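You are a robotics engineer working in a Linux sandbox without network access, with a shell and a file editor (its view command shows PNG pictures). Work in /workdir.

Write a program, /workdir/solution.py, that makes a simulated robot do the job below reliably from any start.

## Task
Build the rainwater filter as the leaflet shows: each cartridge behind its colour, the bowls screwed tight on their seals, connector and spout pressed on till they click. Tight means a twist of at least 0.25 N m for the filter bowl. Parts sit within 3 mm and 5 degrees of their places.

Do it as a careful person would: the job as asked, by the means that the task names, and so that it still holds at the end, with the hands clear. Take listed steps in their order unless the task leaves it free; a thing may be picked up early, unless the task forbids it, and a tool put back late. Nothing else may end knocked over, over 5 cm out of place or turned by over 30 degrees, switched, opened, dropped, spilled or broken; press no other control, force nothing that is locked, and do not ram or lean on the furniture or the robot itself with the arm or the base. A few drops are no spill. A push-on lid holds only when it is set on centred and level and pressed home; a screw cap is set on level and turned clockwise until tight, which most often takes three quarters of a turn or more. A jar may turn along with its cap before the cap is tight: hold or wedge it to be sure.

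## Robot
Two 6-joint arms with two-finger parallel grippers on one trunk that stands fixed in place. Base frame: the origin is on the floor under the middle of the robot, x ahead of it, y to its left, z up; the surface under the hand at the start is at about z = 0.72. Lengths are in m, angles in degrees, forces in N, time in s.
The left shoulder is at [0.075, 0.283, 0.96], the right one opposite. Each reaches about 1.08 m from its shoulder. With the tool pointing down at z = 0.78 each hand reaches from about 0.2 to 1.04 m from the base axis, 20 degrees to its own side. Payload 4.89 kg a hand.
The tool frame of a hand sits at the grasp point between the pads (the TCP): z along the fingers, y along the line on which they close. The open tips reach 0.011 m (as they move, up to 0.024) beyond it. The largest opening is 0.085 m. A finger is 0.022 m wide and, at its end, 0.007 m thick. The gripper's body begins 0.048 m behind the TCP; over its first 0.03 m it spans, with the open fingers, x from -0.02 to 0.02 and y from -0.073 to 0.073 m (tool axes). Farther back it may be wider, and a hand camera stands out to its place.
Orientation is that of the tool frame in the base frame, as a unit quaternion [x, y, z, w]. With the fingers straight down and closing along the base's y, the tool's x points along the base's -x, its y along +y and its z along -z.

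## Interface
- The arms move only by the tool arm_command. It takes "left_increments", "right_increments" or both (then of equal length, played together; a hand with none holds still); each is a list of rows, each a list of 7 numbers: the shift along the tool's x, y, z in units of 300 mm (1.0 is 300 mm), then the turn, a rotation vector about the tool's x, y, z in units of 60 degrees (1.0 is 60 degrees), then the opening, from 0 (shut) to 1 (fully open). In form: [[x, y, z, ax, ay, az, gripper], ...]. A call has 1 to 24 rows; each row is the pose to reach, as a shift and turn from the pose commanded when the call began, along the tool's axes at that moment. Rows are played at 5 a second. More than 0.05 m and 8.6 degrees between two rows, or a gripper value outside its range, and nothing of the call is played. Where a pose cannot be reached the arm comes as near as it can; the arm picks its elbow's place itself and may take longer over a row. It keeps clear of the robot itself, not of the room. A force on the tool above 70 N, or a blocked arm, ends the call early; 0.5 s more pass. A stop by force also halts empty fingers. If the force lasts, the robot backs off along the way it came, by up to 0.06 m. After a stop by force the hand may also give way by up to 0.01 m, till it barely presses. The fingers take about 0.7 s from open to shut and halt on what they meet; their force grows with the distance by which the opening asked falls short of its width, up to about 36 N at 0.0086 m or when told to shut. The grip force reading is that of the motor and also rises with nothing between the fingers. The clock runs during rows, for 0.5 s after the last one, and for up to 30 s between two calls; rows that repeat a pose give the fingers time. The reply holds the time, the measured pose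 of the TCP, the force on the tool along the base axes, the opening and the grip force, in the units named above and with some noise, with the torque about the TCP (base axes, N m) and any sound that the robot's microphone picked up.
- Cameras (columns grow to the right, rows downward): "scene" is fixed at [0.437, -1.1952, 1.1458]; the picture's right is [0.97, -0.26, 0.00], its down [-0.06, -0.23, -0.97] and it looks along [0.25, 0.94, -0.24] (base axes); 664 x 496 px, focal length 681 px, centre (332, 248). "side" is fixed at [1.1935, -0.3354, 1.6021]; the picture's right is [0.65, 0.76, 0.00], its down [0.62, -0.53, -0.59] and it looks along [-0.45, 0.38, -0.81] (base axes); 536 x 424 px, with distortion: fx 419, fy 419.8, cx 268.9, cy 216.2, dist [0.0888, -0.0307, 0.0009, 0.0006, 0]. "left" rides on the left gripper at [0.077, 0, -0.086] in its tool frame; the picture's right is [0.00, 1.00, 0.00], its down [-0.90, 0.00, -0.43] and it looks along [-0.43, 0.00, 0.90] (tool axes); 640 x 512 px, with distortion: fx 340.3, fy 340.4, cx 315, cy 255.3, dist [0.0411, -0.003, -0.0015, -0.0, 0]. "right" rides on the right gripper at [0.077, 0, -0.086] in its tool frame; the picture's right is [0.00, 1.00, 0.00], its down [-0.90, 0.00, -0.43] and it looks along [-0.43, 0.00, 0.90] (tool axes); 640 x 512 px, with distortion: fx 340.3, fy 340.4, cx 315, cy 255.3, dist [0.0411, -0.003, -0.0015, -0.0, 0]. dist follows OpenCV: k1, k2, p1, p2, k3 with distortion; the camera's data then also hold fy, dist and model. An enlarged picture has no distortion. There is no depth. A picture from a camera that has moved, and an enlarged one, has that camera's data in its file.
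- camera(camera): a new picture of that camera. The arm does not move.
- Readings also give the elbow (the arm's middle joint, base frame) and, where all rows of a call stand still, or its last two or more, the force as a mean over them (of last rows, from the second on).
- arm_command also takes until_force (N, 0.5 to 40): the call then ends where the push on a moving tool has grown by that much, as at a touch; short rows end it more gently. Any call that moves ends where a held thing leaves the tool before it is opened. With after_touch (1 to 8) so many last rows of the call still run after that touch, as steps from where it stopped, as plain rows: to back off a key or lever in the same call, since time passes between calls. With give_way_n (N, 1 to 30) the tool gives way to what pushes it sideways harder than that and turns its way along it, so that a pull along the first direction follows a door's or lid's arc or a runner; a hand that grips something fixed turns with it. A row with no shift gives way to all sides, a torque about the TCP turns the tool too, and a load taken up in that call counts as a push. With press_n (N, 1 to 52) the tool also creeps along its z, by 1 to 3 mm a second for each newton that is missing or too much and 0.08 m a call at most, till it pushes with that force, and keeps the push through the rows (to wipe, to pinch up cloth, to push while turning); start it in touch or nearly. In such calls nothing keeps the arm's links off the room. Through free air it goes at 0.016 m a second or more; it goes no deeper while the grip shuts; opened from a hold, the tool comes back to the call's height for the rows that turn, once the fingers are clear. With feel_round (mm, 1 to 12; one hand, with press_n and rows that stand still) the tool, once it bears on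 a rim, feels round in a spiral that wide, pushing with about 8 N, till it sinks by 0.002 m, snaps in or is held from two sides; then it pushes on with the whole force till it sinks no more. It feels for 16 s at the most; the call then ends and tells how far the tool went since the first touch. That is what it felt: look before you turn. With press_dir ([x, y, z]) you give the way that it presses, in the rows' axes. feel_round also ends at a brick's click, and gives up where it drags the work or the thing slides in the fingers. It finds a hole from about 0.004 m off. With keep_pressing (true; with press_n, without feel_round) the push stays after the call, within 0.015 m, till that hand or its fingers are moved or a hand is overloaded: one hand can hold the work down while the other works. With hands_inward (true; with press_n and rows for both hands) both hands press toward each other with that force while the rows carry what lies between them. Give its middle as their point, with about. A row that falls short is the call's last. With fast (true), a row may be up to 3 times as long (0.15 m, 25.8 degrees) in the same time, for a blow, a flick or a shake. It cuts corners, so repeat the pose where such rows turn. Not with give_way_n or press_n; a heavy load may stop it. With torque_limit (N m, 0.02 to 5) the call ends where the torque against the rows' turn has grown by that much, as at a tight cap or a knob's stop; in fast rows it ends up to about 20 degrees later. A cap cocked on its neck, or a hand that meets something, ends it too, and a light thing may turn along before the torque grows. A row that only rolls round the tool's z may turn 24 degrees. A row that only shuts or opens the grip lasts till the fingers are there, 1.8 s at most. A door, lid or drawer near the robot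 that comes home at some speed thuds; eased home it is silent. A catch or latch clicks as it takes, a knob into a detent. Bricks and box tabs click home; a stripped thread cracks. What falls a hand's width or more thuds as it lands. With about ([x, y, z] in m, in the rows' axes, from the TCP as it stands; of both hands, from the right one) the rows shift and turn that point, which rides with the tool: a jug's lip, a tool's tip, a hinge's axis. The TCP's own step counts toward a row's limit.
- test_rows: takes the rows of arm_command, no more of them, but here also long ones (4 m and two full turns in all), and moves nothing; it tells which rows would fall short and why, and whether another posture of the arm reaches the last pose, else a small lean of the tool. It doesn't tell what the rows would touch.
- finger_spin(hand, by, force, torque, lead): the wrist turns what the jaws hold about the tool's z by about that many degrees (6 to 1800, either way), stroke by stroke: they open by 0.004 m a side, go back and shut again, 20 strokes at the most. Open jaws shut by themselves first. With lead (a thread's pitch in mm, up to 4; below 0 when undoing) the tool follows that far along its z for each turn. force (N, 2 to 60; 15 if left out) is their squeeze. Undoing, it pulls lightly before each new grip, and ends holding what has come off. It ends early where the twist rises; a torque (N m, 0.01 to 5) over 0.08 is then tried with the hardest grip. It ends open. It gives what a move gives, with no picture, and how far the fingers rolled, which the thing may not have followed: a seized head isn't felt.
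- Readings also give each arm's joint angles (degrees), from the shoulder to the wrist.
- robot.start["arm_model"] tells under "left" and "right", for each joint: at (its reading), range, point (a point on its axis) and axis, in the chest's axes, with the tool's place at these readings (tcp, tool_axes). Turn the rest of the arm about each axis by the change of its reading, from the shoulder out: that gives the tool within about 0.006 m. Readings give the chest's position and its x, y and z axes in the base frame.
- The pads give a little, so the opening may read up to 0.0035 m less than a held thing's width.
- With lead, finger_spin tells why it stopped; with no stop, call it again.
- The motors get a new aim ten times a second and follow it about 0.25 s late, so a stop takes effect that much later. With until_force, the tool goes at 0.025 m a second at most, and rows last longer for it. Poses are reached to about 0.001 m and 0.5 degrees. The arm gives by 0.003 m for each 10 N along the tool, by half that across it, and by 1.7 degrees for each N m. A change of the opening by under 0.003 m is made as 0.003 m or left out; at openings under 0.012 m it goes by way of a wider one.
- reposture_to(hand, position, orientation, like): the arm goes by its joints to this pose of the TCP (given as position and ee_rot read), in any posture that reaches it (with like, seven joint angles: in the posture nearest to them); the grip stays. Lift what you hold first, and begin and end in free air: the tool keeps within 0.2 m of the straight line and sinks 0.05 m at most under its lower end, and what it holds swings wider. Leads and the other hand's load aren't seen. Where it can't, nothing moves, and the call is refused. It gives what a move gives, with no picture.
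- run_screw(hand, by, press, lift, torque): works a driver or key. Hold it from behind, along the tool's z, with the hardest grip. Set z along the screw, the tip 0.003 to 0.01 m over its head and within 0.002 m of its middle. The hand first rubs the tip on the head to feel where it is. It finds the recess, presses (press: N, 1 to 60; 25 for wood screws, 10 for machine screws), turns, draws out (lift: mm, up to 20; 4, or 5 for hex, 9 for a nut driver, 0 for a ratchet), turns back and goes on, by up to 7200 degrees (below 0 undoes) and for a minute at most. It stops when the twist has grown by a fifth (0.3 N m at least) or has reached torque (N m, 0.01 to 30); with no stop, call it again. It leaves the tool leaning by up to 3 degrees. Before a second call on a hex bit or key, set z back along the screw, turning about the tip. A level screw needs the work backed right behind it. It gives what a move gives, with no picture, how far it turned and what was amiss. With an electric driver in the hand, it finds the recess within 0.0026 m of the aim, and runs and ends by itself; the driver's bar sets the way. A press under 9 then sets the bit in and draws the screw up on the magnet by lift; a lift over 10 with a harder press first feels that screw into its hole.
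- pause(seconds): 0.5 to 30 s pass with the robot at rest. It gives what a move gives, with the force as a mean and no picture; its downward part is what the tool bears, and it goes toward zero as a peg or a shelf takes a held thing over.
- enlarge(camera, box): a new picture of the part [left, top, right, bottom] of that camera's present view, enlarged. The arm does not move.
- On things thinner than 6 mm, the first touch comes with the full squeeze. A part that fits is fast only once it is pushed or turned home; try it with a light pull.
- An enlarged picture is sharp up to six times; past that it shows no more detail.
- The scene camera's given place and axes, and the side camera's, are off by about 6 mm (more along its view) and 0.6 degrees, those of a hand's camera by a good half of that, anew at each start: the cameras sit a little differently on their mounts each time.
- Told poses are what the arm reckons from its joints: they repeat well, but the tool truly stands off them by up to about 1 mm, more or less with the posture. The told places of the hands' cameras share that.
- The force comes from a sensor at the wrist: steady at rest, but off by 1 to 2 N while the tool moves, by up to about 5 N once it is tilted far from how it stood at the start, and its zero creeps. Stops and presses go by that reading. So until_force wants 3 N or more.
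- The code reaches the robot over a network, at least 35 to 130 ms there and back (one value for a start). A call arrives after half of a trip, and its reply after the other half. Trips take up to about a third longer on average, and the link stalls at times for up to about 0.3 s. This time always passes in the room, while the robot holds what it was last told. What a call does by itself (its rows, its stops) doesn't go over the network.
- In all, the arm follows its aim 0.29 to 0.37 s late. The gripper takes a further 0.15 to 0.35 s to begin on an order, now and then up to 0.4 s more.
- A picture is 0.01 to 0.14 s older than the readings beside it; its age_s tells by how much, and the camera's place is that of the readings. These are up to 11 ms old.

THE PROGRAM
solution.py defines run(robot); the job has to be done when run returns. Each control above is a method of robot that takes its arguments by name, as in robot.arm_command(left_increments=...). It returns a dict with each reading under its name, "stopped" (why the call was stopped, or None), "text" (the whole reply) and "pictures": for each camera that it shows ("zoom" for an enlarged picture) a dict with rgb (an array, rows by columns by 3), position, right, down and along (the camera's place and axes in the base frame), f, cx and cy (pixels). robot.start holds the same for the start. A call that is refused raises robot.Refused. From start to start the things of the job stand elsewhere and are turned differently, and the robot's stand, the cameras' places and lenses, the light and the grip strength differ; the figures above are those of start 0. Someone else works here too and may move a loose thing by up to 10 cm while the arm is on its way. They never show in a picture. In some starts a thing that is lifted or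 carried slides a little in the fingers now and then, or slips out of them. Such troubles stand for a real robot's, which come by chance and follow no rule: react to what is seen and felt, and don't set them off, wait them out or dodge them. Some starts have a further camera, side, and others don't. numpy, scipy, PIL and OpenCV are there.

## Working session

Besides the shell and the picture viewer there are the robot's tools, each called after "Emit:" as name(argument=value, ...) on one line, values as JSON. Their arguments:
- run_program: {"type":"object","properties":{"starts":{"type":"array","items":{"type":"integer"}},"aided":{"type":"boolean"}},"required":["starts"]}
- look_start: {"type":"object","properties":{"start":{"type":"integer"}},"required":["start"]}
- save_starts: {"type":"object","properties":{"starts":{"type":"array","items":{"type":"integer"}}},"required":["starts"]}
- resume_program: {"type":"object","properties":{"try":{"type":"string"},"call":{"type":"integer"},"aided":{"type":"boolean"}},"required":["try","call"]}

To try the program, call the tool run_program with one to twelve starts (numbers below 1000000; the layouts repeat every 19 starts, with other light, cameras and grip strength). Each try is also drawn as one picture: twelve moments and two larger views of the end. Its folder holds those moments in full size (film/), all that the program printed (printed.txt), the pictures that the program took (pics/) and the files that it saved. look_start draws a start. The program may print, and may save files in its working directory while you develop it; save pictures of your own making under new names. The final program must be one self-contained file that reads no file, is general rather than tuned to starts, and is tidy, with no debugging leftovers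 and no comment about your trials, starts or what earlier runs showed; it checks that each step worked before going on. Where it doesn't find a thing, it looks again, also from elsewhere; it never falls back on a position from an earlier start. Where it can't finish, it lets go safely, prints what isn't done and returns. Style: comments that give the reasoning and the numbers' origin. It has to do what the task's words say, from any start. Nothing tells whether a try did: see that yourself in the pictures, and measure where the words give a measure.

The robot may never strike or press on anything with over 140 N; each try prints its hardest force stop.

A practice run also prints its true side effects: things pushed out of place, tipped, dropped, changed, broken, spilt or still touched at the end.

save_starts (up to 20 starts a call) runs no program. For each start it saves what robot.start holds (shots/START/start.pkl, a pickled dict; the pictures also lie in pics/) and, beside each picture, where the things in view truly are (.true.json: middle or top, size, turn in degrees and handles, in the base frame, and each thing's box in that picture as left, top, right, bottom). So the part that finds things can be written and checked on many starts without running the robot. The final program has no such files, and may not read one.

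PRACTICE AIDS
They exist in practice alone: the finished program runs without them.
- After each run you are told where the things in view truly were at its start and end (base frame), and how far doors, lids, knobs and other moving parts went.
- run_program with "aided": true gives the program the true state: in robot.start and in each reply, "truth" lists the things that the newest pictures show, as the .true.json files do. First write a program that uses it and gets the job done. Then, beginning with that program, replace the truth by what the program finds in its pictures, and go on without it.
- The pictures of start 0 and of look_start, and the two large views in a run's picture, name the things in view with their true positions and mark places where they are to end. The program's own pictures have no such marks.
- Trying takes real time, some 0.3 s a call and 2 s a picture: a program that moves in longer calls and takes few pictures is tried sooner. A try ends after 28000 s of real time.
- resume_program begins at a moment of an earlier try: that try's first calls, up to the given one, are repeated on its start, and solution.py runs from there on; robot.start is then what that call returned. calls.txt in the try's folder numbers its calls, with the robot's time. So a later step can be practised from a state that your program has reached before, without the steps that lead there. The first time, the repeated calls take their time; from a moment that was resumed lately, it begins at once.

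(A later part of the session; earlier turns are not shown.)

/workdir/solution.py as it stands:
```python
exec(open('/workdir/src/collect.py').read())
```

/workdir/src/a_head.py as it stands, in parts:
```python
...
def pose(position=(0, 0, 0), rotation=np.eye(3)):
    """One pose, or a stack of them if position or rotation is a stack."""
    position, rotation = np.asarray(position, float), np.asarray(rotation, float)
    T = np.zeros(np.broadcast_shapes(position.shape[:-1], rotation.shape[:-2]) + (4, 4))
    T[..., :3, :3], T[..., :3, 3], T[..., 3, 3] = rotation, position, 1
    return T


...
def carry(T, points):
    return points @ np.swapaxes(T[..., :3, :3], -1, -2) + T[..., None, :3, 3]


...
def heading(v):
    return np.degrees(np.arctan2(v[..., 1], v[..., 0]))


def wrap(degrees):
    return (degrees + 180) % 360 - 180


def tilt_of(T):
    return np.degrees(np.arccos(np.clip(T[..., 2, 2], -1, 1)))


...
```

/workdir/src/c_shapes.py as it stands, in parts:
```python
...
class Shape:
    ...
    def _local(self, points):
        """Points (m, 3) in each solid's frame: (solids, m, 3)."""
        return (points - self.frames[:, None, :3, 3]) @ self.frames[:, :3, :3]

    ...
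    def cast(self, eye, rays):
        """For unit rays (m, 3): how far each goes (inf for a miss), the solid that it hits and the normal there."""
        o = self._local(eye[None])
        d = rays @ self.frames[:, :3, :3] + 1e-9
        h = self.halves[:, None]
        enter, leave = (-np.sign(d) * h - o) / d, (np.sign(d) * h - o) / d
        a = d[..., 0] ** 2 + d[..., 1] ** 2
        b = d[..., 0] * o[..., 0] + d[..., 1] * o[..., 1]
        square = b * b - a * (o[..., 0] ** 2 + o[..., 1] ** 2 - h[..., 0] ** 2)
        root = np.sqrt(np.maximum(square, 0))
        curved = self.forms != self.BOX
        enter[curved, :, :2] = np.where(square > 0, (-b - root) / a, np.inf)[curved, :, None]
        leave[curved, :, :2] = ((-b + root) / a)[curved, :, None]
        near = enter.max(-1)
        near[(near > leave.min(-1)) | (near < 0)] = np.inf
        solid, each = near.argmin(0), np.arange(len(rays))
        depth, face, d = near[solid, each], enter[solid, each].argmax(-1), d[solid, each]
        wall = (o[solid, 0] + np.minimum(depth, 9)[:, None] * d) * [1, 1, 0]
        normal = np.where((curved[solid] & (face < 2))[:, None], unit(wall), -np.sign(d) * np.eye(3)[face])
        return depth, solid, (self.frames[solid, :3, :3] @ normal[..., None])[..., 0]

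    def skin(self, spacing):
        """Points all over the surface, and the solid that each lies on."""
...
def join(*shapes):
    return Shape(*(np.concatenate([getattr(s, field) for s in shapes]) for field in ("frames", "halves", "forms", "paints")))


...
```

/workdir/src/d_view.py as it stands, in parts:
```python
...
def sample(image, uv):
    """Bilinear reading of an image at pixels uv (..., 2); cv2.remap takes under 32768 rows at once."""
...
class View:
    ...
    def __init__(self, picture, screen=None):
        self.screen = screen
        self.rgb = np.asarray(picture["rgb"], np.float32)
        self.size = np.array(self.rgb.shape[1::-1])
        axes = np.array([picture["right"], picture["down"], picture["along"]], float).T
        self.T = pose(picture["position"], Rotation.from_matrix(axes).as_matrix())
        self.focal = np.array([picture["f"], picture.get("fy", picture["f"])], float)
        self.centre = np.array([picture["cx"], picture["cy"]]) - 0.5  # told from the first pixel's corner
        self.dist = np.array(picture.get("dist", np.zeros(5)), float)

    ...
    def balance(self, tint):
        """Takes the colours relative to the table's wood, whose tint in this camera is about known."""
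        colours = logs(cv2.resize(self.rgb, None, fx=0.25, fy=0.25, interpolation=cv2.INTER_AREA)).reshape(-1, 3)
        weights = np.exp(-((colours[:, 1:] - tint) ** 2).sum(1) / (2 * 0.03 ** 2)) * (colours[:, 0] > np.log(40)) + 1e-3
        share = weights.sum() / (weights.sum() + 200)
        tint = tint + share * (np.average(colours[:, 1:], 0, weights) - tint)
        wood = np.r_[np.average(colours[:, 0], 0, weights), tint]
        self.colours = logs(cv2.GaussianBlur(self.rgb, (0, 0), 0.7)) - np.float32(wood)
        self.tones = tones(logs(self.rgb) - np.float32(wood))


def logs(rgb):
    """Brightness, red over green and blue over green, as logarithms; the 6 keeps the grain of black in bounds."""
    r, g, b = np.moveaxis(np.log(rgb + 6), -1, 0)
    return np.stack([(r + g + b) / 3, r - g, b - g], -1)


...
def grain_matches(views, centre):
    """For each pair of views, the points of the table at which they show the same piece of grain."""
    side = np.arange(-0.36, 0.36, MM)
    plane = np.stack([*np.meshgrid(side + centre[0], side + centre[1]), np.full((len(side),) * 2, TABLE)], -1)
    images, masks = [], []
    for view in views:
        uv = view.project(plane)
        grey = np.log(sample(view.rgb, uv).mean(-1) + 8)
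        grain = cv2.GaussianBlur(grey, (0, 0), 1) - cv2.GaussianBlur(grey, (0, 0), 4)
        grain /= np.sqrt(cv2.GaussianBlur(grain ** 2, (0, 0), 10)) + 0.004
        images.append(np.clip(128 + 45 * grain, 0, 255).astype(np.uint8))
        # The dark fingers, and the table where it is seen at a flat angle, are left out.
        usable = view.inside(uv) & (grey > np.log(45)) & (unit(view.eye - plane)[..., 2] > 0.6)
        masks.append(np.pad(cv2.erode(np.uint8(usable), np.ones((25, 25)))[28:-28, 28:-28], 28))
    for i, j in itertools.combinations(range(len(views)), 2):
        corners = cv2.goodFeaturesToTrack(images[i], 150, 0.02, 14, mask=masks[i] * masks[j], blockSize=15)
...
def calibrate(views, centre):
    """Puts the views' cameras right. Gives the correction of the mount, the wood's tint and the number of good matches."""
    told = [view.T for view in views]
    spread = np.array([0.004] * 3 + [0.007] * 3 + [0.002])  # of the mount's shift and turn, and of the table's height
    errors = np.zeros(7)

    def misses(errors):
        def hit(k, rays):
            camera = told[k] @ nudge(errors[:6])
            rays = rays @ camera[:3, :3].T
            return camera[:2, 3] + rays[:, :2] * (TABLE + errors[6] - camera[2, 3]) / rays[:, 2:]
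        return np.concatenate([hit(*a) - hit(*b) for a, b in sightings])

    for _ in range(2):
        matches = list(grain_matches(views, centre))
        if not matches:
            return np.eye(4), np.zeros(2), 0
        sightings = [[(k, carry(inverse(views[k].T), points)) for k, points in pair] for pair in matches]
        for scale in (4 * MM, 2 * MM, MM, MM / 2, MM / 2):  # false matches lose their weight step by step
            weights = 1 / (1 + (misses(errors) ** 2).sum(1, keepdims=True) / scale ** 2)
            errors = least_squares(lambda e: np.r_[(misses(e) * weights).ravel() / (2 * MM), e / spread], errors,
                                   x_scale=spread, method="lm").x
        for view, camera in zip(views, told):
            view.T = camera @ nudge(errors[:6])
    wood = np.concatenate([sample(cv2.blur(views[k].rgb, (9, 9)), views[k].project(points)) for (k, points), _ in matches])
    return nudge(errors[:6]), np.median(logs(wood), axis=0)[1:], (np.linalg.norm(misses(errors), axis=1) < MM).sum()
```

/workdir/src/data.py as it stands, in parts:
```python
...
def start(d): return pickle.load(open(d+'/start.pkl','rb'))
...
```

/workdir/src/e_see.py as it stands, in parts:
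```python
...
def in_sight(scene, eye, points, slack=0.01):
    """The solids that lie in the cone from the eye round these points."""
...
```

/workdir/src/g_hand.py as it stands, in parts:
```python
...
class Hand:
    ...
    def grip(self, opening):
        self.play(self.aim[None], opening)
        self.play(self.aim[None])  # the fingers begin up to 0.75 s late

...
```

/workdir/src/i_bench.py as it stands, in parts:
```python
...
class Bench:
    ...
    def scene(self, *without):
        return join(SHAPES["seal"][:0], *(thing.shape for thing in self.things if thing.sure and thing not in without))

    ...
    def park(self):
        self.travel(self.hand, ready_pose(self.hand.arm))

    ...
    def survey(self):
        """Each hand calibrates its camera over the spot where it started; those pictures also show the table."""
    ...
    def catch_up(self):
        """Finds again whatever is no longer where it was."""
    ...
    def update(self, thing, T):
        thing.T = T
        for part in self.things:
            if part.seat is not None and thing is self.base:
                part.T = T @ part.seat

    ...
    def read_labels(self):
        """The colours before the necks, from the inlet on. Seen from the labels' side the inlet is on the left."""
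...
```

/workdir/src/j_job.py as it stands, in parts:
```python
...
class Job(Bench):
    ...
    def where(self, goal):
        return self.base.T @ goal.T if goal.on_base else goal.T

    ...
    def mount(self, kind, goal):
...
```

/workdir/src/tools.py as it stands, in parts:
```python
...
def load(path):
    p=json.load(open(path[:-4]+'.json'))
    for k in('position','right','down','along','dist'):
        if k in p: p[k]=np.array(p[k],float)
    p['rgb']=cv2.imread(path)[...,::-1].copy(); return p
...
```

```bash
cd /workdir; cat src/dev.py src/data.py t20.py t13.py t15.py last.sh mont.py; ls runs shots | head -80
```

```text
import sys,time,os; sys.path.insert(0,'/workdir/src')
from data import *
for f in('a_head','b_arm','c_shapes','c_models','d_view','e_see','f_search','g_hand','h_plan','i_bench','j_job'):
    if os.path.exists(f'/workdir/src/{f}.py'): exec(compile(open(f'/workdir/src/{f}.py').read(),f,'exec'))
TINT=pickle.load(open('/workdir/tint.pkl','rb')) if os.path.exists('/workdir/tint.pkl') else None
CAL=pickle.load(open('/workdir/cal.pkl','rb'))
NAMES={'filter base':'base','bowl seal':'seal','filter bowl':'bowl','hose connector':'connector','swivel spout':'spout','seal rest':'rest','spout stand':'stand','filter leaflet':'leaflet'}
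def truthposes(truth):
    out=[]
    for t in truth:
        k=NAMES.get(t['name'],t['name']); c=np.array(t['centre']); R=spin(EZ,t['yaw'])
        if t['tilt']>3: out.append((k,None,t)); continue
        c[2]-=t['size'][2]/2
        if abs(c[2]-0.72)<0.0011: c[2]=0.72
        if k=='seal' and abs(c[2]-0.733)<0.001: c[2]=0.733
        if k=='spout': c-=R[:,0]*0.0245
        if k=='leaflet': c-=R[:,1]*0.0965
        out.append((k,pose(c,R),t))
    return out
def mkview(d,m):
    v=View(pic(d,m)); v.m=m
    if m['cam'] in HANDS: v.T=v.T@nudge(CAL[d,m['cam']][:6])
    if m['cam'] in HANDS: v.tool=np.array(m['tool']); v.screen=gripper_shape(m['width']).at(v.tool)
    if m['cam'] in HANDS: v.balance(TINT[d,m['cam']])
    return v
def overlay(v,shapes,scale=2,world=None,im=None,col=(0,255,0)):
    if im is None: im=cv2.resize((255*(v.rgb[...,::-1]/255)**0.6).astype(np.uint8),None,fx=scale,fy=scale,interpolation=cv2.INTER_CUBIC)
    world=world or join(*shapes)
    for s in shapes:
        P,t,r=s.outline(v.eye,0.002)
        side=unit(np.cross(t,P-v.eye))*r[:,None]; P=np.r_[P+side,(P-side)[r>0]]
        dd=np.linalg.norm(P-v.eye,axis=1); ok=world.cast(v.eye,(P-v.eye)/dd[:,None])[0]>dd-0.002
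        for u in (v.project(P[ok])+0.5)*scale-0.5: cv2.circle(im,(int(round(u[0])),int(round(u[1]))),0,col,1)
    return im
def sheet(ims,out,cols):
    h=max(i.shape[0] for i in ims); w=max(i.shape[1] for i in ims); o=[]
    for i in ims:
        c=np.zeros((h,w,3),np.uint8); c[:i.shape[0],:i.shape[1]]=i; o.append(c)
    while len(o)%cols: o.append(np.zeros((h,w,3),np.uint8))
    cv2.imwrite(out,np.vstack([np.hstack(o[i:i+cols]) for i in range(0,len(o),cols)]))
def alltruth(d):
    out=list(start(d)['truth'])
    for m in metas(d)[:17]:
        for t in m['truth'] or []:
            if not any(t['name']==u['name'] and np.linalg.norm(np.array(t['centre'])-u['centre'])<0.01 for u in out): out.append(t)
    return out
import json,glob,pickle,cv2,numpy as np
DIRS=sorted(glob.glob('/workdir/runs/01[12]_start*'),key=lambda d:int(d.split('start')[1]))
def metas(d):
    return [json.loads(l) for l in open(d+'/meta.jsonl')]
def pic(d,m):
    p={k:np.array(v) if isinstance(v,list) else v for k,v in m.items() if k in('position','right','down','along','f','fy','cx','cy','dist')}
    if 'tool' in m:
        R=np.array([p['right'],p['down'],p['along']]).T; p['position']=np.array(m['tool'])[:3,3]+R@np.array([0,-0.077*0.903+0.086*0.43,-0.077*0.43-0.086*0.903])
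    p['rgb']=cv2.imread(d+'/d%03d.png'%m['n'])[...,::-1].copy(); return p
def start(d): return pickle.load(open(d+'/start.pkl','rb'))
def byno(n): return [d for d in DIRS if d.endswith('start%d'%n)][0]
# offline planning on the 19 layouts, with true poses
exec(open('/workdir/src/dev.py').read())
np.set_printoptions(suppress=True,linewidth=170,precision=3)
SP=pickle.load(open('spouts.pkl','rb'))
LEAF=pickle.load(open('leaf.pkl','rb')) if os.path.exists('leaf.pkl') else {}
class R:
    class Refused(Exception): pass
def world(n):
    r=R(); r.start=pickle.load(open(f'shots/{n}/start.pkl','rb')); job=Job(r); tr=[]
    for f in glob.glob(f'shots/{n}/pics/*.true.json')+glob.glob(f'shots/{n+19}/pics/*.true.json'):
        j=json.load(open(f)); j=j if isinstance(j,list) else j['things']
        for t in j:
            if not any(t['name']==u['name'] and np.linalg.norm(np.array(t['centre'])-u['centre'])<0.01 for u in tr): tr.append(t)
    return job,tr
if __name__=='__main__':
    job,tr=world(5); print(tr[:2],[t['name'] for t in tr])
exec(open('/workdir/src/dev.py').read())
np.set_printoptions(suppress=True,linewidth=150)
TAGS=sys.argv[1].split(',')
Z=0.72
def stances(k):
    up=pose([0,0,Z])
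    if k=='seal': return [(up,[0]),(shifted(up,[0,0,0.013]),[0])]
    if k in('base','rest'): return [(up,np.arange(0,180,4))]
    if k=='leaflet': return [(up,np.arange(0,360,5))]
    if k=='spout': return [(pose([0,0,Z+h],spin(EX,s*90)),np.arange(0,360,8)) for s in(-1,1) for h in(0.008,0.018)]
    return [(up,[0])]
def pick(views,shape,n=4):
    P=shape.skin(0.03)[0]; c=P.mean(0)
    r=[v.inside(v.project(P),8).mean()**2*np.isinf(v.screen.cast(v.eye,unit(P-v.eye))[0]).mean()/np.linalg.norm(c-v.eye) for v in views]
    return [views[i] for i in np.argsort(r)[::-1][:n]]
def agree(shape,others,views):
    P=shape.skin(0.008)[0]; P=P[::len(P)//300+1]; L=[]
    for v in views:
        uv=v.project(P); Q=P[v.inside(uv)]; uv=uv[v.inside(uv)]
        if not len(Q): continue
        sc=join(shape,others,v.screen); dep,so,_=sc.cast(v.eye,unit(Q-v.eye)); ok=(so<len(shape))&(np.abs(dep-np.linalg.norm(Q-v.eye,axis=1))<0.002)
        c=sample(v.colours,uv)
        for p in np.unique(shape.paints): L+=list(likeness(c[ok&(sc.paints[so]==p)],[p]))
    return np.mean(L) if L else 0
for d in DIRS[int(sys.argv[2])::int(sys.argv[3])]:
    M=metas(d); views=[mkview(d,m) for m in M if m['tag'] in TAGS and m['cam'] in HANDS]
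    st=start(d); TP=truthposes(alltruth(d)); centre=(np.array(st['left_position'])+st['right_position'])/2; centre+=0.12*unit(centre*[1,1,0])
    known=box([0,1],[0,1],[0,1],'wood'); line=d[-3:]; got={}; t=time.time()
    for k in('base','leaflet','seal','rest','bowl','blue cartridge','black cartridge','white cartridge','connector','stand','spout'):
        tp=[x for x in TP if x[0]==k]; n=3 if k in('seal','bowl') else 1; S=SHAPES[k]
        if k=='spout':
            C=candidates(S,stances(k),known,views,got['stand'][:3,3],0.25) if tp[0][1] is None else []
        else: C=candidates(S,stances(k),known,views,centre,0.7)
        R=[]
        for s,T in C:
            if len(R)>=n+3: break
            if k not in('rest','spout') and (known.distances(carry(T,S.skin(0.02)[0])).min(0)<-0.004).mean()>0.05: continue
            V=pick(views,S.at(T))
            F=twists(pose(T[:3,3]),[10,10,5 if k in('seal','spout') else 0.01],[8*(k=='spout')]*2+[5*(k in('base','rest','spout','leaflet'))])
            T,q,w=fit(S,T,F,known,V,0.012); a=agree(S.at(T),known,V)
            e=min([np.linalg.norm((T[:2,3]-x[1][:2,3]) if x[1] is not None else carry(T,np.array([[0.0245,0,0.066]]))[0,:2]*(k=='spout')+T[:2,3]*(k!='spout')-x[2]['centre'][:2]) for x in tp] or [0])
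            R.append((q*a**0.5,s,q,a,w,e,T))
        if not R: continue
        R.sort(key=lambda r:-r[0])
        f=lambda r:'s%d q%d a%d e%d'%(100*r[1],100*r[2],100*r[3],r[5]*1e3)
        line+=' |%s %s / %s%s'%(k[:5],f(R[n-1]),f(R[n]) if len(R)>n else '','!!' if max(r[5] for r in R[:n])>0.006 else '')
        for r in R[:n]: known=join(known,S.at(r[6])); got[k]=r[6]
    print(line,round(time.time()-t),flush=True)
exec(open('/workdir/src/dev.py').read())
np.set_printoptions(suppress=True,linewidth=150,precision=1)
Z=0.72; out={}; ims=[]
for d in DIRS:
    M=metas(d); vs=[mkview(d,m) for m in M if m['tag']=='spout']
    TP=truthposes(alltruth(d)+[t for t in vs[0].m['truth'] if t['name']=='spout stand'][:1]); sp=[x for x in TP if x[0]=='spout'][0]
    TP=[x for i,x in enumerate(TP) if x[1] is not None and x[0]!='spout' and not(x[0]=='stand' and i<len(TP)-1 and TP[-1][0]=='stand')]
    known=join(*[SHAPES[k].at(T) for k,T,_ in TP]); S=SHAPES['spout']
    if sp[1] is not None: C=[(1,sp[1])]
    else: C=candidates(S,[(pose([0,0,Z+h],spin(EX,s*90)),np.arange(0,360,8)) for s in(-1,1) for h in(0.008,0.018)],known,vs,np.array(sp[2]['centre']),0.15)[:4]
    R=[]
    for s,T in C:
        T,q,w=fit(S,T,twists(T@pose([0.015,0,0.07]),[10,10,10],[15,15,15]),known,vs,0.012); R.append((q,s,T))
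    q,s,T=max(R,key=lambda r:r[0]); out[d]=T,known
    print(d[-3:],[(round(100*r[0]),round(100*r[1])) for r in R],'tilt',tilt_of(T).round(1),sp[2]['tilt'],(T[2,3]-Z)*1e3)
    v=vs[1]; im=overlay(v,[S.at(T)],1,join(S.at(T),known)); ims.append(cv2.resize(im,(480,384),interpolation=cv2.INTER_AREA))
pickle.dump({d:(T,(k.frames,k.halves,k.forms,k.paints)) for d,(T,k) in out.items()},open('spouts.pkl','wb'))
sheet(ims,'v/s.png',4)
#!/bin/bash
# usage: last.sh [cols w h]  -> prints log of the newest run and tiles its pictures into v/a.png
cd /workdir; d=$(ls -d runs/* | tail -1); echo $d; sed -e 's/\["[a-z]* joints allow[^"]*"\]//; s/"[a-z]* joints allow[^"]*",\?//; s/ stop None//; s/ real [0-9.]*//' $d/log.txt | cut -c1-330; tail -5 $d/printed.txt
python3 mont.py v/a.png ${1:-4} ${2:-480} ${3:-384} $(ls $d/pics/*png | grep -v /000_)
import sys,cv2,numpy as np
def mont(files,out,cols=3,w=640,h=500):
    ims=[]
    for f in files:
        im=cv2.imread(f); 
        s=min(w/im.shape[1],h/im.shape[0]); im=cv2.resize(im,None,fx=s,fy=s,interpolation=cv2.INTER_AREA if s<1 else cv2.INTER_CUBIC)
        c=np.zeros((h,w,3),np.uint8); c[:im.shape[0],:im.shape[1]]=im
        cv2.putText(c,f[-32:],(4,14),0,0.45,(0,255,255),1)
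        ims.append(c)
    while len(ims)%cols: ims.append(np.zeros((h,w,3),np.uint8))
    cv2.imwrite(out,np.vstack([np.hstack(ims[i:i+cols]) for i in range(0,len(ims),cols)]))
if __name__=='__main__':
    mont(sys.argv[5:],sys.argv[1],int(sys.argv[2]),int(sys.argv[3]),int(sys.argv[4]))
runs:
002_start13
003_start13
005_start5
006_start5
007_start5
008_start5
009_start5
010_start5
011_start114
011_start126
011_start130
012_start115
012_start116
012_start117
012_start118
012_start120
012_start121
012_start122
012_start127
012_start128
012_start129
012_start131
012_start132

shots:
0
1
10
1000
1001
11
12
13
14
15
16
17
18
19
2
20
22
3
31
35
38
4
5
50
54
6
7
8
9
```

```bash
cd /workdir; ls runs/012_start115 | head -20; ls runs/012_start115/pics | head; head -12 runs/012_start115/calls.txt; du -sh runs; df -h . | tail -1; sed -n 1,60p src/collect.py
```

```text
calls.txt
d001.png
d002.png
d003.png
d004.png
d005.png
d006.png
d007.png
d008.png
d009.png
d010.png
d011.png
d012.png
d013.png
d014.png
d015.png
d016.png
d017.png
d018.png
d019.png
000_left.json
000_left.png
000_right.json
000_right.png
000_scene.json
000_scene.png
000_side.json
000_side.png
003_left.json
003_left.png
1 2.6 s arm_command
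2 4.3 s arm_command
3 4.3 s camera
4 7.9 s arm_command
5 7.9 s camera
6 12.5 s arm_command
7 14.4 s arm_command
8 14.4 s camera
9 17.4 s arm_command
10 17.4 s camera
11 20.8 s arm_command
12 20.8 s camera
719M	runs
/dev/vda        252G  2.3G   79G   3% /
import sys,json,time,pickle
exec(open('/workdir/src/a_head.py').read()); exec(open('/workdir/src/b_arm.py').read())
class H:
    def __init__(s,rig,side):
        s.rig=rig; s.side=side; st=rig.r.start
        s.arm=Linkage(st['arm_model'][side],np.array(st['chest position'])); s.aim=s.pose(); s.g=0.085
    def rd(s,k): return s.rig.last[s.side+'_'+k]
    def pose(s): return pose(s.rd('position'),Rotation.from_quat(s.rd('ee_rot')).as_matrix())
    def play(s,P,g=None,hold=0,**kw):
        g=s.g if g is None else g; s.g=g
        P=list(P)+[P[-1]]*hold
        while P:
            n=min(24,len(P))
            while gap(s.aim,P[n-1])[1]>150 or (n>1 and gap(s.aim,np.array(P[:n]))[1].max()>150): n-=1
            D=inverse(s.aim)@np.array(P[:n])
            rows=np.c_[D[:,:3,3]/0.3,Rotation.from_matrix(D[:,:3,:3]).as_rotvec(degrees=True)/60,np.full(n,min(1,g/0.085))]
            s.rig.last=s.rig.r.arm_command(**{s.side+'_increments':rows.tolist()},**kw)
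            s.aim=P[n-1]; P=P[n:]
            if s.rig.last['stopped']:
                ('changed by' in s.rig.last['stopped']) or print('STOP',s.rig.last['stopped']); s.aim=s.pose(); return
        d,a=gap(s.aim,s.pose())
        if d>0.002 or a>0.6: print('off',round(d*1e3,1),round(a,1),[x[:200] for x in s.rig.last['text'].split('\n') if not x.startswith(('left','right','chest','clock'))])
        if hold>=2 or d>0.008: s.aim=s.pose()
        for x in s.rig.last['text'].split('\n'):
            if 'heard' in x: print(x)
    def thin(s,P,step=0.045,rs=8):
        d,a=gap(P[:-1],P[1:]); c=np.r_[0,np.cumsum(np.maximum(d/step,a/rs))]
        n=max(1,int(np.ceil(c[-1]))); 
        if n>3: t=np.r_[0.5,np.arange(1,n)+0.5,n]/n
        else: t=np.arange(1,n+1)/n
        return P[np.minimum(np.searchsorted(c,t*c[-1]),len(P)-1)]
    def go(s,T,g=None,hold=2):
        qa,qb=s.arm.angles(s.aim),s.arm.angles(T)
        P=s.arm.joints(qa+np.linspace(0,1,1500)[:,None]*(qb-qa))[1]; P[-1]=T
        s.play(s.thin(P),g,hold)
    def line(s,T,g=None,hold=0,step=0.04,**kw): s.play(s.thin(blend(s.aim,T,np.linspace(0,1,500)),step),g,hold,**kw)
class Rig:
    def __init__(s,r):
        s.r=r; s.last=r.start; s.h={k:H(s,k) for k in HANDS}; s.n=0; s.truth={}; s.note(r.start['truth'])
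        s.f=open('meta.jsonl','w'); pickle.dump({k:v for k,v in r.start.items() if k!='pictures'},open('start.pkl','wb'))
    def note(s,truth): s.T=truth
    def snap(s,cam,tag,box=None):
        r=s.r.camera(camera=cam) if box is None else s.r.enlarge(camera=cam,box=box)
        p=r['pictures'][cam if box is None else 'zoom']; s.n+=1
        cv2.imwrite('d%03d.png'%s.n,p['rgb'][...,::-1]); m={k:(np.asarray(v).tolist()) for k,v in p.items() if k!='rgb'}
        m.update(n=s.n,cam=cam,tag=tag,box=box,truth=r.get('truth'),clock=s.last['clock'])
        if cam in HANDS: m.update(tool=s.h[cam].pose().tolist(),width=s.h[cam].rd('width'))
        s.f.write(json.dumps(m)+'\n'); s.f.flush()
        if box is None: s.pic=p
        s.seen=r.get('truth'); return p
    def zoom(s,cam,tag,P,rad):
        p=s.pic; d=np.asarray(P)-p['position']; z=d@p['along']; u=p['f']*(d@p['right'])/z+p['cx']; v=p['f']*(d@p['down'])/z+p['cy']; r=p['f']*rad/z; Hh,W=p['rgb'].shape[:2]
        s.snap(cam,tag,[int(max(0,u-r*W/Hh)),int(max(0,v-r)),int(min(W,u+r*W/Hh)),int(min(Hh,v+r))])
def find(truth,name,near=None):
    c=[t for t in truth if t['name']==name]
    if near is not None: c.sort(key=lambda t:np.linalg.norm(np.array(t['centre'])[:2]-near[:2]))
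    return c
def viewpose(h,P,dist,az,lean):
    R=pointing(az,lean); return pose(P-R[:,2]*dist,R)
def best(rig,P,dist,az,leans=(0,15,30),hands=HANDS):
```

```bash
cd /workdir; cat > build.py <<'E'
import sys
MODS=('a_head','b_arm','c_shapes','c_models','d_view','e_see','f_search','g_hand','h_plan','i_bench','j_job')
s=''.join(open(f'/workdir/src/{m}.py').read() for m in MODS)
if len(sys.argv)>1:
    s+='\n\nDEV_MODE=%r\n'%sys.argv[1:]+open('/workdir/src/z_dev.py').read()
compile(s,'s','exec'); open('/workdir/solution.py','w').write(s); print(s.count('\n'),'lines')
E
cat > src/z_dev.py <<'E'
import time,pickle,traceback,json,os,copy,resource
np.set_printoptions(suppress=True,linewidth=170,precision=1)
class _D: n=0; clock=0; log=None; truth=None; cpu=0; job=None; depth=0; rec=[]
def _L(*a):
    _D.log.write('%4d %5.0f '%(_D.n,_D.clock)+' '.join(str(x) for x in a)+'\n'); _D.log.flush()
def _P(T): return 'None' if T is None else '(%.1f %.1f %.1f|h%.1f t%.1f)'%(*(T[:3,3]*1e3),heading(T[:3,0]),tilt_of(T))
_print=print
def print(*a): _print(*a); _L('PRINT',*a)
class _Robot:
    def __init__(s,r): s.r=r; s.start=r.start; s.Refused=r.Refused
    def __getattr__(s,name):
        f=getattr(s.r,name)
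        def g(**kw):
            cpu=time.process_time()-_D.cpu
            try: rep=f(**kw)
            except s.Refused as e: _D.n+=1; _L('REFUSED',e); raise
            _D.cpu=time.process_time(); _D.n+=1; _D.clock=rep.get('clock',_D.clock)
            if rep.get('truth') is not None: _D.truth=rep['truth']
            if name=='arm_command':
                side=[k for k in kw if 'increments' in k][0].split('_')[0]; rows=kw[side+'_increments']
                extra=[l for l in rep['text'].split('\n') if not l.startswith(('left','right','chest','clock')) and l.strip()]
                T=pose(rep[side+'_position'],Rotation.from_quat(rep[side+'_ee_rot']).as_matrix())
                _L('   .',side[0],len(rows),{k:v for k,v in kw.items() if 'incr' not in k and k!='press_dir'} or '',_P(T),'w%.1f'%(rep[side+'_width']*1e3),'F',np.array(rep[side+'_ft_force']),'Tz%.2f'%rep[side+'_torque'][2],'cpu%.1f'%cpu if cpu>0.5 else '',' | '.join(extra)[:260].replace('the force on the tool changed by as much as was asked','TOUCH').replace('; the commanded pose is now the measured one',''))
            else: _L('   .',name,kw.get('camera'),'cpu%.1f'%cpu if cpu>0.5 else '')
            return rep
        return g
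_NAMES={'filter base':'base','bowl seal':'seal','filter bowl':'bowl','hose connector':'connector','swivel spout':'spout','seal rest':'rest','spout stand':'stand','filter leaflet':'leaflet'}
def _err(kind,T,truth=None):
    truth=truth or _D.truth
    if not truth or T is None: return ''
    P=carry(T,SHAPES[kind].skin(0.004)[0]) if kind not in _err.c else carry(T,_err.c[kind])
    if kind not in _err.c: _err.c[kind]=SHAPES[kind].skin(0.004)[0]
    Q=_err.c[kind]; c=carry(T,((Q.min(0)+Q.max(0))/2)[None])[0]
    if kind=='connector': c=carry(T,np.array([[0,0,0.0285]]))[0]
    ts=[t for t in truth if _NAMES.get(t['name'],t['name'])==kind]
    if not ts: return 'err ?'
    t=min(ts,key=lambda t:np.linalg.norm(c-t['centre']))
    return 'err %s yaw %.1f tilt %.1f'%((c-t['centre'])*1e3,wrap(heading(T[:3,0])-t['yaw']) if kind in('base','spout','rest') else 0,t['tilt'])
_err.c={}
def _wrap(cls,name,before=None,after=None):
    f=getattr(cls,name)
    def g(self,*a,**k):
        if before: before(self,*a,**k)
        r=f(self,*a,**k)
        if after: after(self,r,*a,**k)
        return r
    setattr(cls,name,g)
def _snapped(h,v,*a): v.n=_D.n; v.truth=_D.truth
_wrap(Hand,'snap',after=_snapped)
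def _sh(s): return (s.frames,s.halves,s.forms,s.paints)
_fit=fit
def fit(shape,T,freedom,others,views,tolerance):
    r=_fit(shape,T,freedom,others,views,tolerance); kind=[k for k in SHAPES if SHAPES[k] is shape][0]
    pickle.dump(dict(n=_D.n,kind=kind,T0=T,freedom=freedom,others=_sh(others),tol=tolerance,r=r,truth=getattr(views[0],'truth',None),
        views=[(v.n,v.side,v.T,v.focal,v.centre,v.dist,_sh(v.screen),_D.job.hands[HANDS.index(v.side)].tint) for v in views]),_D.fits); _D.fits.flush()
    _D.lastfit=r
    return r
_refine=refine
def refine(kind,T,others,views,tol):
    r=_refine(kind,T,others,views,tol); _L('      refine',kind,[v.n for v in views],'rating %.2f'%r[1],'moved',(r[0][:3,3]-T[:3,3])*1e3,_P(r[0]),_err(kind,r[0],views[0].truth)); return r
_wrap(Bench,'find',after=lambda s,r,t,*a:_L('  find',t.kind,r,_P(t.T),_err(t.kind,t.T) if r else ''))
_wrap(Bench,'seek',before=lambda s,t:_L('  seek',t.kind))
_wrap(Bench,'read_labels',after=lambda s,r:_L('labels',r,_P(s.base.T),_err('base',s.base.T)))
_wrap(Job,'measure_hold',before=lambda s,h,v:setattr(_D,'h',h.load.T),after=lambda s,r,h,v:_L('  hold',h.load.kind,'q%.2f w%.0f'%_D.lastfit[1:],'moved',(h.load.T[:3,3]-_D.h[:3,3])*1e3,_P(h.load.T),_err(h.load.kind,h.load.T)))
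_wrap(Job,'check_seat',after=lambda s,r,p,*a:_L('  seated',p.kind,'q%.2f w%.0f'%_D.lastfit[1:],'off',(_D.lastfit[0][:3,3]-p.T[:3,3])*1e3,'tilt %.1f'%tilt_of(_D.lastfit[0]),_P(p.T),_err(p.kind,p.T)))
_wrap(Job,'choose',after=lambda s,p,k,g:_L('PLAN',p.part.kind,_P(p.part.T),p.hand.side,'cost %.0f'%p.cost,'grip',_P(p.grip.T),'way',p.goal.way,'final' if p.goal is g else _P(s.where(p.goal))))
_wrap(Job,'plan_strokes',after=lambda s,r,b:_L('STROKES',r[0].side,'lean %.0f'%(180-tilt_of(r[1].T)),r[2:]))
def _save(job,name):
    j=copy.copy(job); j.hands=[copy.copy(h) for h in job.hands]; j.things=[copy.copy(t) for t in job.things]
    for h in j.hands: h.robot=None; h.reply={k:v for k,v in h.reply.items() if k!='pictures'}; h.load=None
    for t in j.things: t.views=[]
    d=dict(job.__dict__); d.update(hands=[h.__dict__|{'arm':None} for h in j.hands],things=[t.__dict__ for t in j.things],base=None,hand=job.hands.index(job.hand),n=_D.n)
    pickle.dump({k:v for k,v in d.items() if k not in('plan_','robot')},open(name,'wb'))
def _load(robot,name):
    d=pickle.load(open(name,'rb')); now=robot.start; robot.start=pickle.load(open(os.path.dirname(name)+'/start.pkl','rb')); job=Job(robot)
    for h,x in zip(job.hands,d.pop('hands')): h.__dict__.update({k:v for k,v in x.items() if k not in('robot','arm')})
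    for t,x in zip(job.things,d.pop('things')): t.__dict__.update(x)
    job.hand=job.hands[d.pop('hand')]; d.pop('base'); _D.n=d.pop('n'); job.__dict__.update(d); return job
def _step(job,kind,goal):
    _L('==== STEP',kind,'x',goal.T[0,3],'mem',resource.getrusage(0).ru_maxrss//1024); _save(job,'state_%d.pkl'%_D.n)
_wrap(Job,'mount',before=_step)
_wrap(Job,'__init__',after=lambda s,r,*a:setattr(_D,'job',s))
_wrap(Job,'steps',before=lambda s,c:setattr(s,'colours',c))
_run=run
def run(robot):
    _D.log=open('log.txt','w'); _D.fits=open('fits.pkl','wb'); _D.cpu=time.process_time(); robot=_Robot(robot); t=time.time()
    try:
        if DEV_MODE[0]=='resume':
            job=_load(robot,DEV_MODE[1]); pickle.dump(robot.start,open('start.pkl','wb'))
            steps=job.steps(job.colours)
            for name,kind,goal in steps[int(DEV_MODE[2]):int(DEV_MODE[3])]: job.mount(kind,goal)
            job.park()
        else:
            pickle.dump(robot.start,open('start.pkl','wb'))
            if DEV_MODE[0]=='survey':
                job=Job(robot); job.survey(); job.steps(job.read_labels()); job.catch_up(); _save(job,'state_%d.pkl'%_D.n)
                for x in job.things: _L('THING',x.kind,x.sure,_P(x.T),_err(x.kind,x.T,robot.start.get('truth')))
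            else: _run(robot)
    except Exception: _L(traceback.format_exc()); _print(traceback.format_exc()[-600:])
    _L('END real %.0f cpu %.0f'%(time.time()-t,time.process_time()))
E
python3 - <<'E'
import re
s=open('/workdir/src/d_view.py').read()
s=s.replace('''self.rgb = np.asarray(picture["rgb"], np.float32)''','''self.rgb = np.ascontiguousarray(picture["rgb"], np.uint8)''')
s=s.replace('np.log(sample(view.rgb, uv).mean(-1) + 8)','np.log(sample(view.rgb.mean(-1, dtype=np.float32), uv) + 8)')
s=s.replace('np.log(rgb + 6)','np.log(np.float32(rgb) + 6)')
s=s.replace('cv2.resize(self.rgb, None, fx=0.25','cv2.resize(np.float32(self.rgb), None, fx=0.25').replace('cv2.GaussianBlur(self.rgb, (0, 0), 0.7)','cv2.GaussianBlur(np.float32(self.rgb), (0, 0), 0.7)').replace('cv2.blur(views[k].rgb, (9, 9))','cv2.blur(np.float32(views[k].rgb), (9, 9))')
open('/workdir/src/d_view.py','w').write(s)
E
python3 build.py survey
```

```text
1769 lines
```

Emit:
run_program(starts=[0], aided=true)

```text
start 0: the program ran to its end; ended at 50 s after 26 calls; force stops 0; side effects: none; picture: runs/013_start0/film.png
truly, at the start (base frame, m): filter base middle [0.761, 0.008, 0.754], turned 163.0 degrees; bowl seal middle [0.62, -0.218, 0.735], turned -96.0 degrees; white cartridge middle [0.833, 0.277, 0.77], turned -96.0 degrees; bowl seal middle [0.705, -0.226, 0.735], turned -96.0 degrees; blue cartridge middle [0.659, 0.27, 0.77], turned -128.0 degrees; bowl seal middle [0.79, -0.234, 0.735], turned -96.0 degrees; black cartridge middle [0.737, 0.209, 0.77], turned -87.0 degrees; filter bowl middle [0.649, 0.353, 0.78], turned -85.0 degrees; filter bowl middle [0.74, 0.378, 0.78], turned -66.0 degrees; filter bowl middle [0.924, 0.372, 0.78], turned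 -109.0 degrees; hose connector middle [0.761, -0.405, 0.748], turned -59.0 degrees; swivel spout middle [0.914, -0.188, 0.735], turned 21.0 degrees; seal rest middle [0.705, -0.226, 0.726], turned -6.0 degrees
truly, at the end (base frame, m): filter base middle [0.761, 0.008, 0.754], turned 163.0 degrees; bowl seal middle [0.62, -0.218, 0.735], turned -96.0 degrees; white cartridge middle [0.833, 0.277, 0.77], turned -96.0 degrees; bowl seal middle [0.705, -0.226, 0.735], turned -96.0 degrees; blue cartridge middle [0.659, 0.27, 0.77], turned -128.0 degrees; bowl seal middle [0.79, -0.234, 0.735], turned -96.0 degrees; black cartridge middle [0.737, 0.209, 0.77], turned -87.0 degrees; filter bowl middle [0.649, 0.353, 0.78], turned -85.0 degrees; filter bowl middle [0.74, 0.378, 0.78], turned -66.0 degrees; filter bowl middle [0.924, 0.372, 0.78], turned -109.0 degrees; hose connector middle [0.761, -0.405, 0.748], turned -59.0 degrees; swivel spout middle [0.914, -0.188, 0.735], turned 21.0 degrees
 ~~~~~~~^^^^^^^^^^^^^^^^^^^^^^^^^^^^^^^^^^^^^^
  File "solution.py", line 727, in showing
    depth = render(join(scene, view.screen), view.eye, points[seen])[1]
            ~~~~~~^^^^^^^^^^^^^^^^^^^^^^^^^^^^^^^^^^^^^^^^^^^^^^^^^^
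  File "solution.py", line 561, in render
    depth, solid, normal = in_sight(scene, eye, points).cast(eye, rays)
                           ~~~~~~~~~~~~~~~~~~~~~~~~~~~~~~~~~^^^^^^^^^^^
  File "solution.py", line 236, in cast
    solid, each = near.argmin(0), np.arange(len(rays))
                  ~~~~~~~~~~~^^^
ValueError: attempt to get argmin of an empty sequence
```

```bash
cd /workdir; cat runs/013_start0/log.txt | cut -c1-220 | head -80
```

```text
   1     3    . r 13  (419.8 -449.9 1149.4|h180.0 t170.0) w85.2 F [0.5 0.1 0.1] Tz0.01  
   2     6    . l 12  (572.2 248.5 1019.9|h118.8 t179.8) w85.2 F [ 0.   0.7 -0.3] Tz-0.03  
   3     6    . camera left 
   4    10    . l 15  (572.2 248.7 1020.0|h-156.8 t179.8) w85.2 F [ 0.1  0.6 -0.1] Tz-0.01  
   5    10    . camera left 
   6    14    . l 15  (572.2 248.5 1020.1|h-71.4 t179.8) w85.2 F [ 0.1  0.4 -0.4] Tz0.01  
   7    14    . camera left 
   8    17    . l 12  (572.0 248.5 1020.1|h-126.2 t155.0) w85.2 F [0.8 0.3 0.7] Tz-0.01  
   9    17    . camera left 
  10    21    . l 13  (573.0 248.6 1099.6|h173.4 t165.0) w85.2 F [ 0.1  0.5 -0.3] Tz0.00  
  11    21    . camera left 
  12    23    . l 9  (572.3 248.2 1180.5|h-156.8 t165.2) w85.2 F [ 0.5 -0.1 -0.6] Tz-0.03  
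  13    23    . camera left 
  14    29    . l 10  (420.3 450.0 1149.9|h179.9 t169.9) w85.2 F [ 0.3 -0.4  0.1] Tz-0.03 cpu2.9 
  15    33    . r 17  (554.0 -26.1 1021.0|h92.6 t179.7) w85.2 F [-0.6 -0.4  0.1] Tz0.02  
  16    33    . camera right 
  17    37    . r 15  (553.5 -26.7 1019.7|h177.0 t179.5) w85.2 F [ 0.5 -0.5  0.3] Tz0.01  
  18    37    . camera right 
  19    41    . r 15  (553.4 -26.5 1019.6|h-97.5 t179.7) w85.2 F [0.4 0.2 0.6] Tz0.01  
  20    41    . camera right 
  21    44    . r 12  (553.2 -25.8 1020.3|h-152.9 t154.8) w85.2 F [ 0.2  0.1 -0.1] Tz-0.01  
  22    44    . camera right 
  23    47    . r 13  (553.8 -26.2 1100.4|h147.3 t164.9) w85.2 F [-0.1 -0.2  0. ] Tz-0.03  
  24    47    . camera right 
  25    50    . r 9  (553.1 -26.4 1179.9|h177.4 t164.8) w85.2 F [-0.2  0.6 -0.5] Tz-0.02  
  26    50    . camera right 
  26    50 Traceback (most recent call last):
  File "solution.py", line 1765, in run
    job=Job(robot); job.survey(); job.steps(job.read_labels()); job.catch_up(); _save(job,'state_%d.pkl'%_D.n)
                    ~~~~~~~~~~^^
  File "solution.py", line 1148, in survey
    self.find(thing, views, middle, 0.7)
    ~~~~~~~~~^^^^^^^^^^^^^^^^^^^^^^^^^^^
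  File "solution.py", line 1713, in g
    r=f(self,*a,**k)
  File "solution.py", line 1166, in find
    worth = [showing(others, view, carry(T, points[::20])).mean() ** 2 / np.linalg.norm(T[:3, 3] - view.eye) for view in views]
             ~~~~~~~^^^^^^^^^^^^^^^^^^^^^^^^^^^^^^^^^^^^^^
  File "solution.py", line 727, in showing
    depth = render(join(scene, view.screen), view.eye, points[seen])[1]
            ~~~~~~^^^^^^^^^^^^^^^^^^^^^^^^^^^^^^^^^^^^^^^^^^^^^^^^^^
  File "solution.py", line 561, in render
    depth, solid, normal = in_sight(scene, eye, points).cast(eye, rays)
                           ~~~~~~~~~~~~~~~~~~~~~~~~~~~~~~~~~^^^^^^^^^^^
  File "solution.py", line 236, in cast
    solid, each = near.argmin(0), np.arange(len(rays))
                  ~~~~~~~~~~~^^^
ValueError: attempt to get argmin of an empty sequence

  26    50 END real 109 cpu 7
```

```bash
cd /workdir; python3 - <<'E'
s=open('src/c_shapes.py').read()
s=s.replace('''        o = self._local(eye[None])
''','''        if not len(self):
            return np.full(len(rays), np.inf), np.zeros(len(rays), int), np.zeros_like(rays)
        o = self._local(eye[None])
''')
open('src/c_shapes.py','w').write(s)
s=open('src/e_see.py').read()
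s=s.replace('''    depth, solid, normal = in_sight(scene, eye, points).cast(eye, rays)
    hit = np.isfinite(depth)
    paint = np.where(hit, in_sight(scene, eye, points).paints[solid], 0)
''','''    scene = in_sight(scene, eye, points)
    depth, solid, normal = scene.cast(eye, rays)
    hit = np.isfinite(depth)
    paint = np.r_[scene.paints, 0][np.where(hit, solid, -1)]
''')
open('src/e_see.py','w').write(s)
s=open('src/z_dev.py').read()
s=s.replace('''            if rep.get('truth')''','''            pickle.dump((_D.n,name,kw,{k:({c:{a:b for a,b in p.items() if a!='rgb'} for c,p in v.items()} if k=='pictures' else v) for k,v in rep.items()}),_D.calls); _D.calls.flush()
            if rep.get('truth')''')
s=s.replace("_D.fits=open('fits.pkl','wb');","_D.fits=open('fits.pkl','wb'); _D.calls=open('calls.pkl','wb');")
open('src/z_dev.py','w').write(s)
E
cat > replay.py <<'E'
# usage: replay.py rundir  : runs the present solution.py on the recorded replies (log goes to /tmp/rp/log.txt)
import sys,os,pickle,cv2,glob,numpy as np
def stream(f):
    f=open(f,'rb')
    while True:
        try: yield pickle.load(f)
        except Exception: return
class End(BaseException): pass
class Rp:
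    class Refused(Exception): pass
    def __init__(s,d): s.d=d; s.start=pickle.load(open(d+'/start.pkl','rb')); s.c=stream(d+'/calls.pkl')
    def __getattr__(s,name):
        def g(**kw):
            x=next(s.c,None)
            if x is None or x[1]!=name: raise End((name,x and x[:2]))
            n,_,_,rep=x
            for c,p in rep.get('pictures',{}).items(): p['rgb']=cv2.imread(glob.glob(s.d+'/pics/%03d_*.png'%n)[0])[...,::-1].copy()
            return rep
        return g
if __name__=='__main__':
    d=os.path.abspath(sys.argv[1]); src=open('/workdir/solution.py').read(); out=sys.argv[2] if len(sys.argv)>2 else '/tmp/rp'; os.makedirs(out,exist_ok=True); os.chdir(out); G={}
    exec(compile(src,'/workdir/solution.py','exec'),G)
    try: G['run'](Rp(d))
    except End as e: print('replay ends',e)
E
python3 build.py survey
```

```text
1773 lines
```

Emit:
run_program(starts=[0,5], aided=true)

```text
start 0: the program ran to its end; ended at 107 s after 36 calls; force stops 0; side effects: none; picture: runs/014_start0/film.png
truly, at the start (base frame, m): filter base middle [0.761, 0.008, 0.754], turned 163.0 degrees; bowl seal middle [0.62, -0.218, 0.735], turned -96.0 degrees; white cartridge middle [0.833, 0.277, 0.77], turned -96.0 degrees; bowl seal middle [0.705, -0.226, 0.735], turned -96.0 degrees; blue cartridge middle [0.659, 0.27, 0.77], turned -128.0 degrees; bowl seal middle [0.79, -0.234, 0.735], turned -96.0 degrees; black cartridge middle [0.737, 0.209, 0.77], turned -87.0 degrees; filter bowl middle [0.649, 0.353, 0.78], turned -85.0 degrees; filter bowl middle [0.74, 0.378, 0.78], turned -66.0 degrees; filter bowl middle [0.924, 0.372, 0.78], turned -109.0 degrees; hose connector middle [0.761, -0.405, 0.748], turned -59.0 degrees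; swivel spout middle [0.914, -0.188, 0.735], turned 21.0 degrees; seal rest middle [0.705, -0.226, 0.726], turned -6.0 degrees
truly, at the end (base frame, m): filter base middle [0.761, 0.008, 0.754], turned 163.0 degrees; bowl seal middle [0.62, -0.218, 0.735], turned -96.0 degrees; white cartridge middle [0.833, 0.277, 0.77], turned -96.0 degrees; bowl seal middle [0.705, -0.226, 0.735], turned -96.0 degrees; blue cartridge middle [0.659, 0.27, 0.77], turned -128.0 degrees; bowl seal middle [0.79, -0.234, 0.735], turned -96.0 degrees; black cartridge middle [0.737, 0.209, 0.77], turned -87.0 degrees; filter bowl middle [0.649, 0.353, 0.78], turned -85.0 degrees; filter bowl middle [0.74, 0.378, 0.78], turned -66.0 degrees; filter bowl middle [0.924, 0.372, 0.78], turned -109.0 degrees; hose connector middle [0.761, -0.405, 0.748], turned -59.0 degrees; swivel spout middle [0.914, -0.188, 0.735], turned 21.0 degrees; spout stand middle [0.911, -0.158, 0.735], turned -85.0 degrees; seal rest middle [0.705, -0.226, 0.726], turned -6.0 degrees; filter leaflet middle [1.092, 0.005, 0.853], turned -88.0 degrees

start 5: the program ran to its end; ended at 129 s after 44 calls; force stops 0; side effects: none; picture: runs/014_start5/film.png
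truly, at the start (base frame, m): filter base middle [0.695, 0.013, 0.754], turned 94.0 degrees; bowl seal middle [0.542, -0.261, 0.735], turned -83.0 degrees; white cartridge middle [0.783, 0.259, 0.77], turned 88.0 degrees; bowl seal middle [0.627, -0.25, 0.735], turned -83.0 degrees; blue cartridge middle [0.565, 0.186, 0.77], turned -54.0 degrees; bowl seal middle [0.711, -0.239, 0.735], turned -83.0 degrees; black cartridge middle [0.68, 0.278, 0.77], turned -68.0 degrees; filter bowl middle [0.585, 0.372, 0.78], turned -127.0 degrees; filter bowl middle [0.7, 0.371, 0.78], turned -119.0 degrees; filter bowl middle [0.859, 0.409, 0.78], turned -85.0 degrees; hose connector middle [0.779, -0.365, 0.748], turned 111.0 degrees; swivel spout middle [0.808, -0.149, 0.798], turned -93.0 degrees; seal rest middle [0.627, -0.25, 0.726], turned 7.0 degrees; spout stand middle [0.81, -0.124, 0.735], turned -93.0 degrees
truly, at the end (base frame, m): filter base middle [0.695, 0.013, 0.754], turned 94.0 degrees; bowl seal middle [0.542, -0.261, 0.735], turned -83.0 degrees; white cartridge middle [0.783, 0.259, 0.77], turned 88.0 degrees; bowl seal middle [0.627, -0.25, 0.735], turned -83.0 degrees; blue cartridge middle [0.565, 0.186, 0.77], turned -54.0 degrees; bowl seal middle [0.711, -0.239, 0.735], turned -83.0 degrees; black cartridge middle [0.68, 0.278, 0.77], turned -68.0 degrees; filter bowl middle [0.585, 0.372, 0.78], turned -127.0 degrees; filter bowl middle [0.7, 0.371, 0.78], turned -119.0 degrees; filter bowl middle [0.859, 0.409, 0.78], turned -85.0 degrees; hose connector middle [0.779, -0.365, 0.748], turned 111.0 degrees; swivel spout middle [0.808, -0.149, 0.798], turned -93.0 degrees; spout stand middle [0.81, -0.124, 0.735], turned -93.0 degrees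; seal rest middle [0.627, -0.25, 0.726], turned 7.0 degrees; filter leaflet middle [0.997, 0.021, 0.853], turned -90.0 degrees
```

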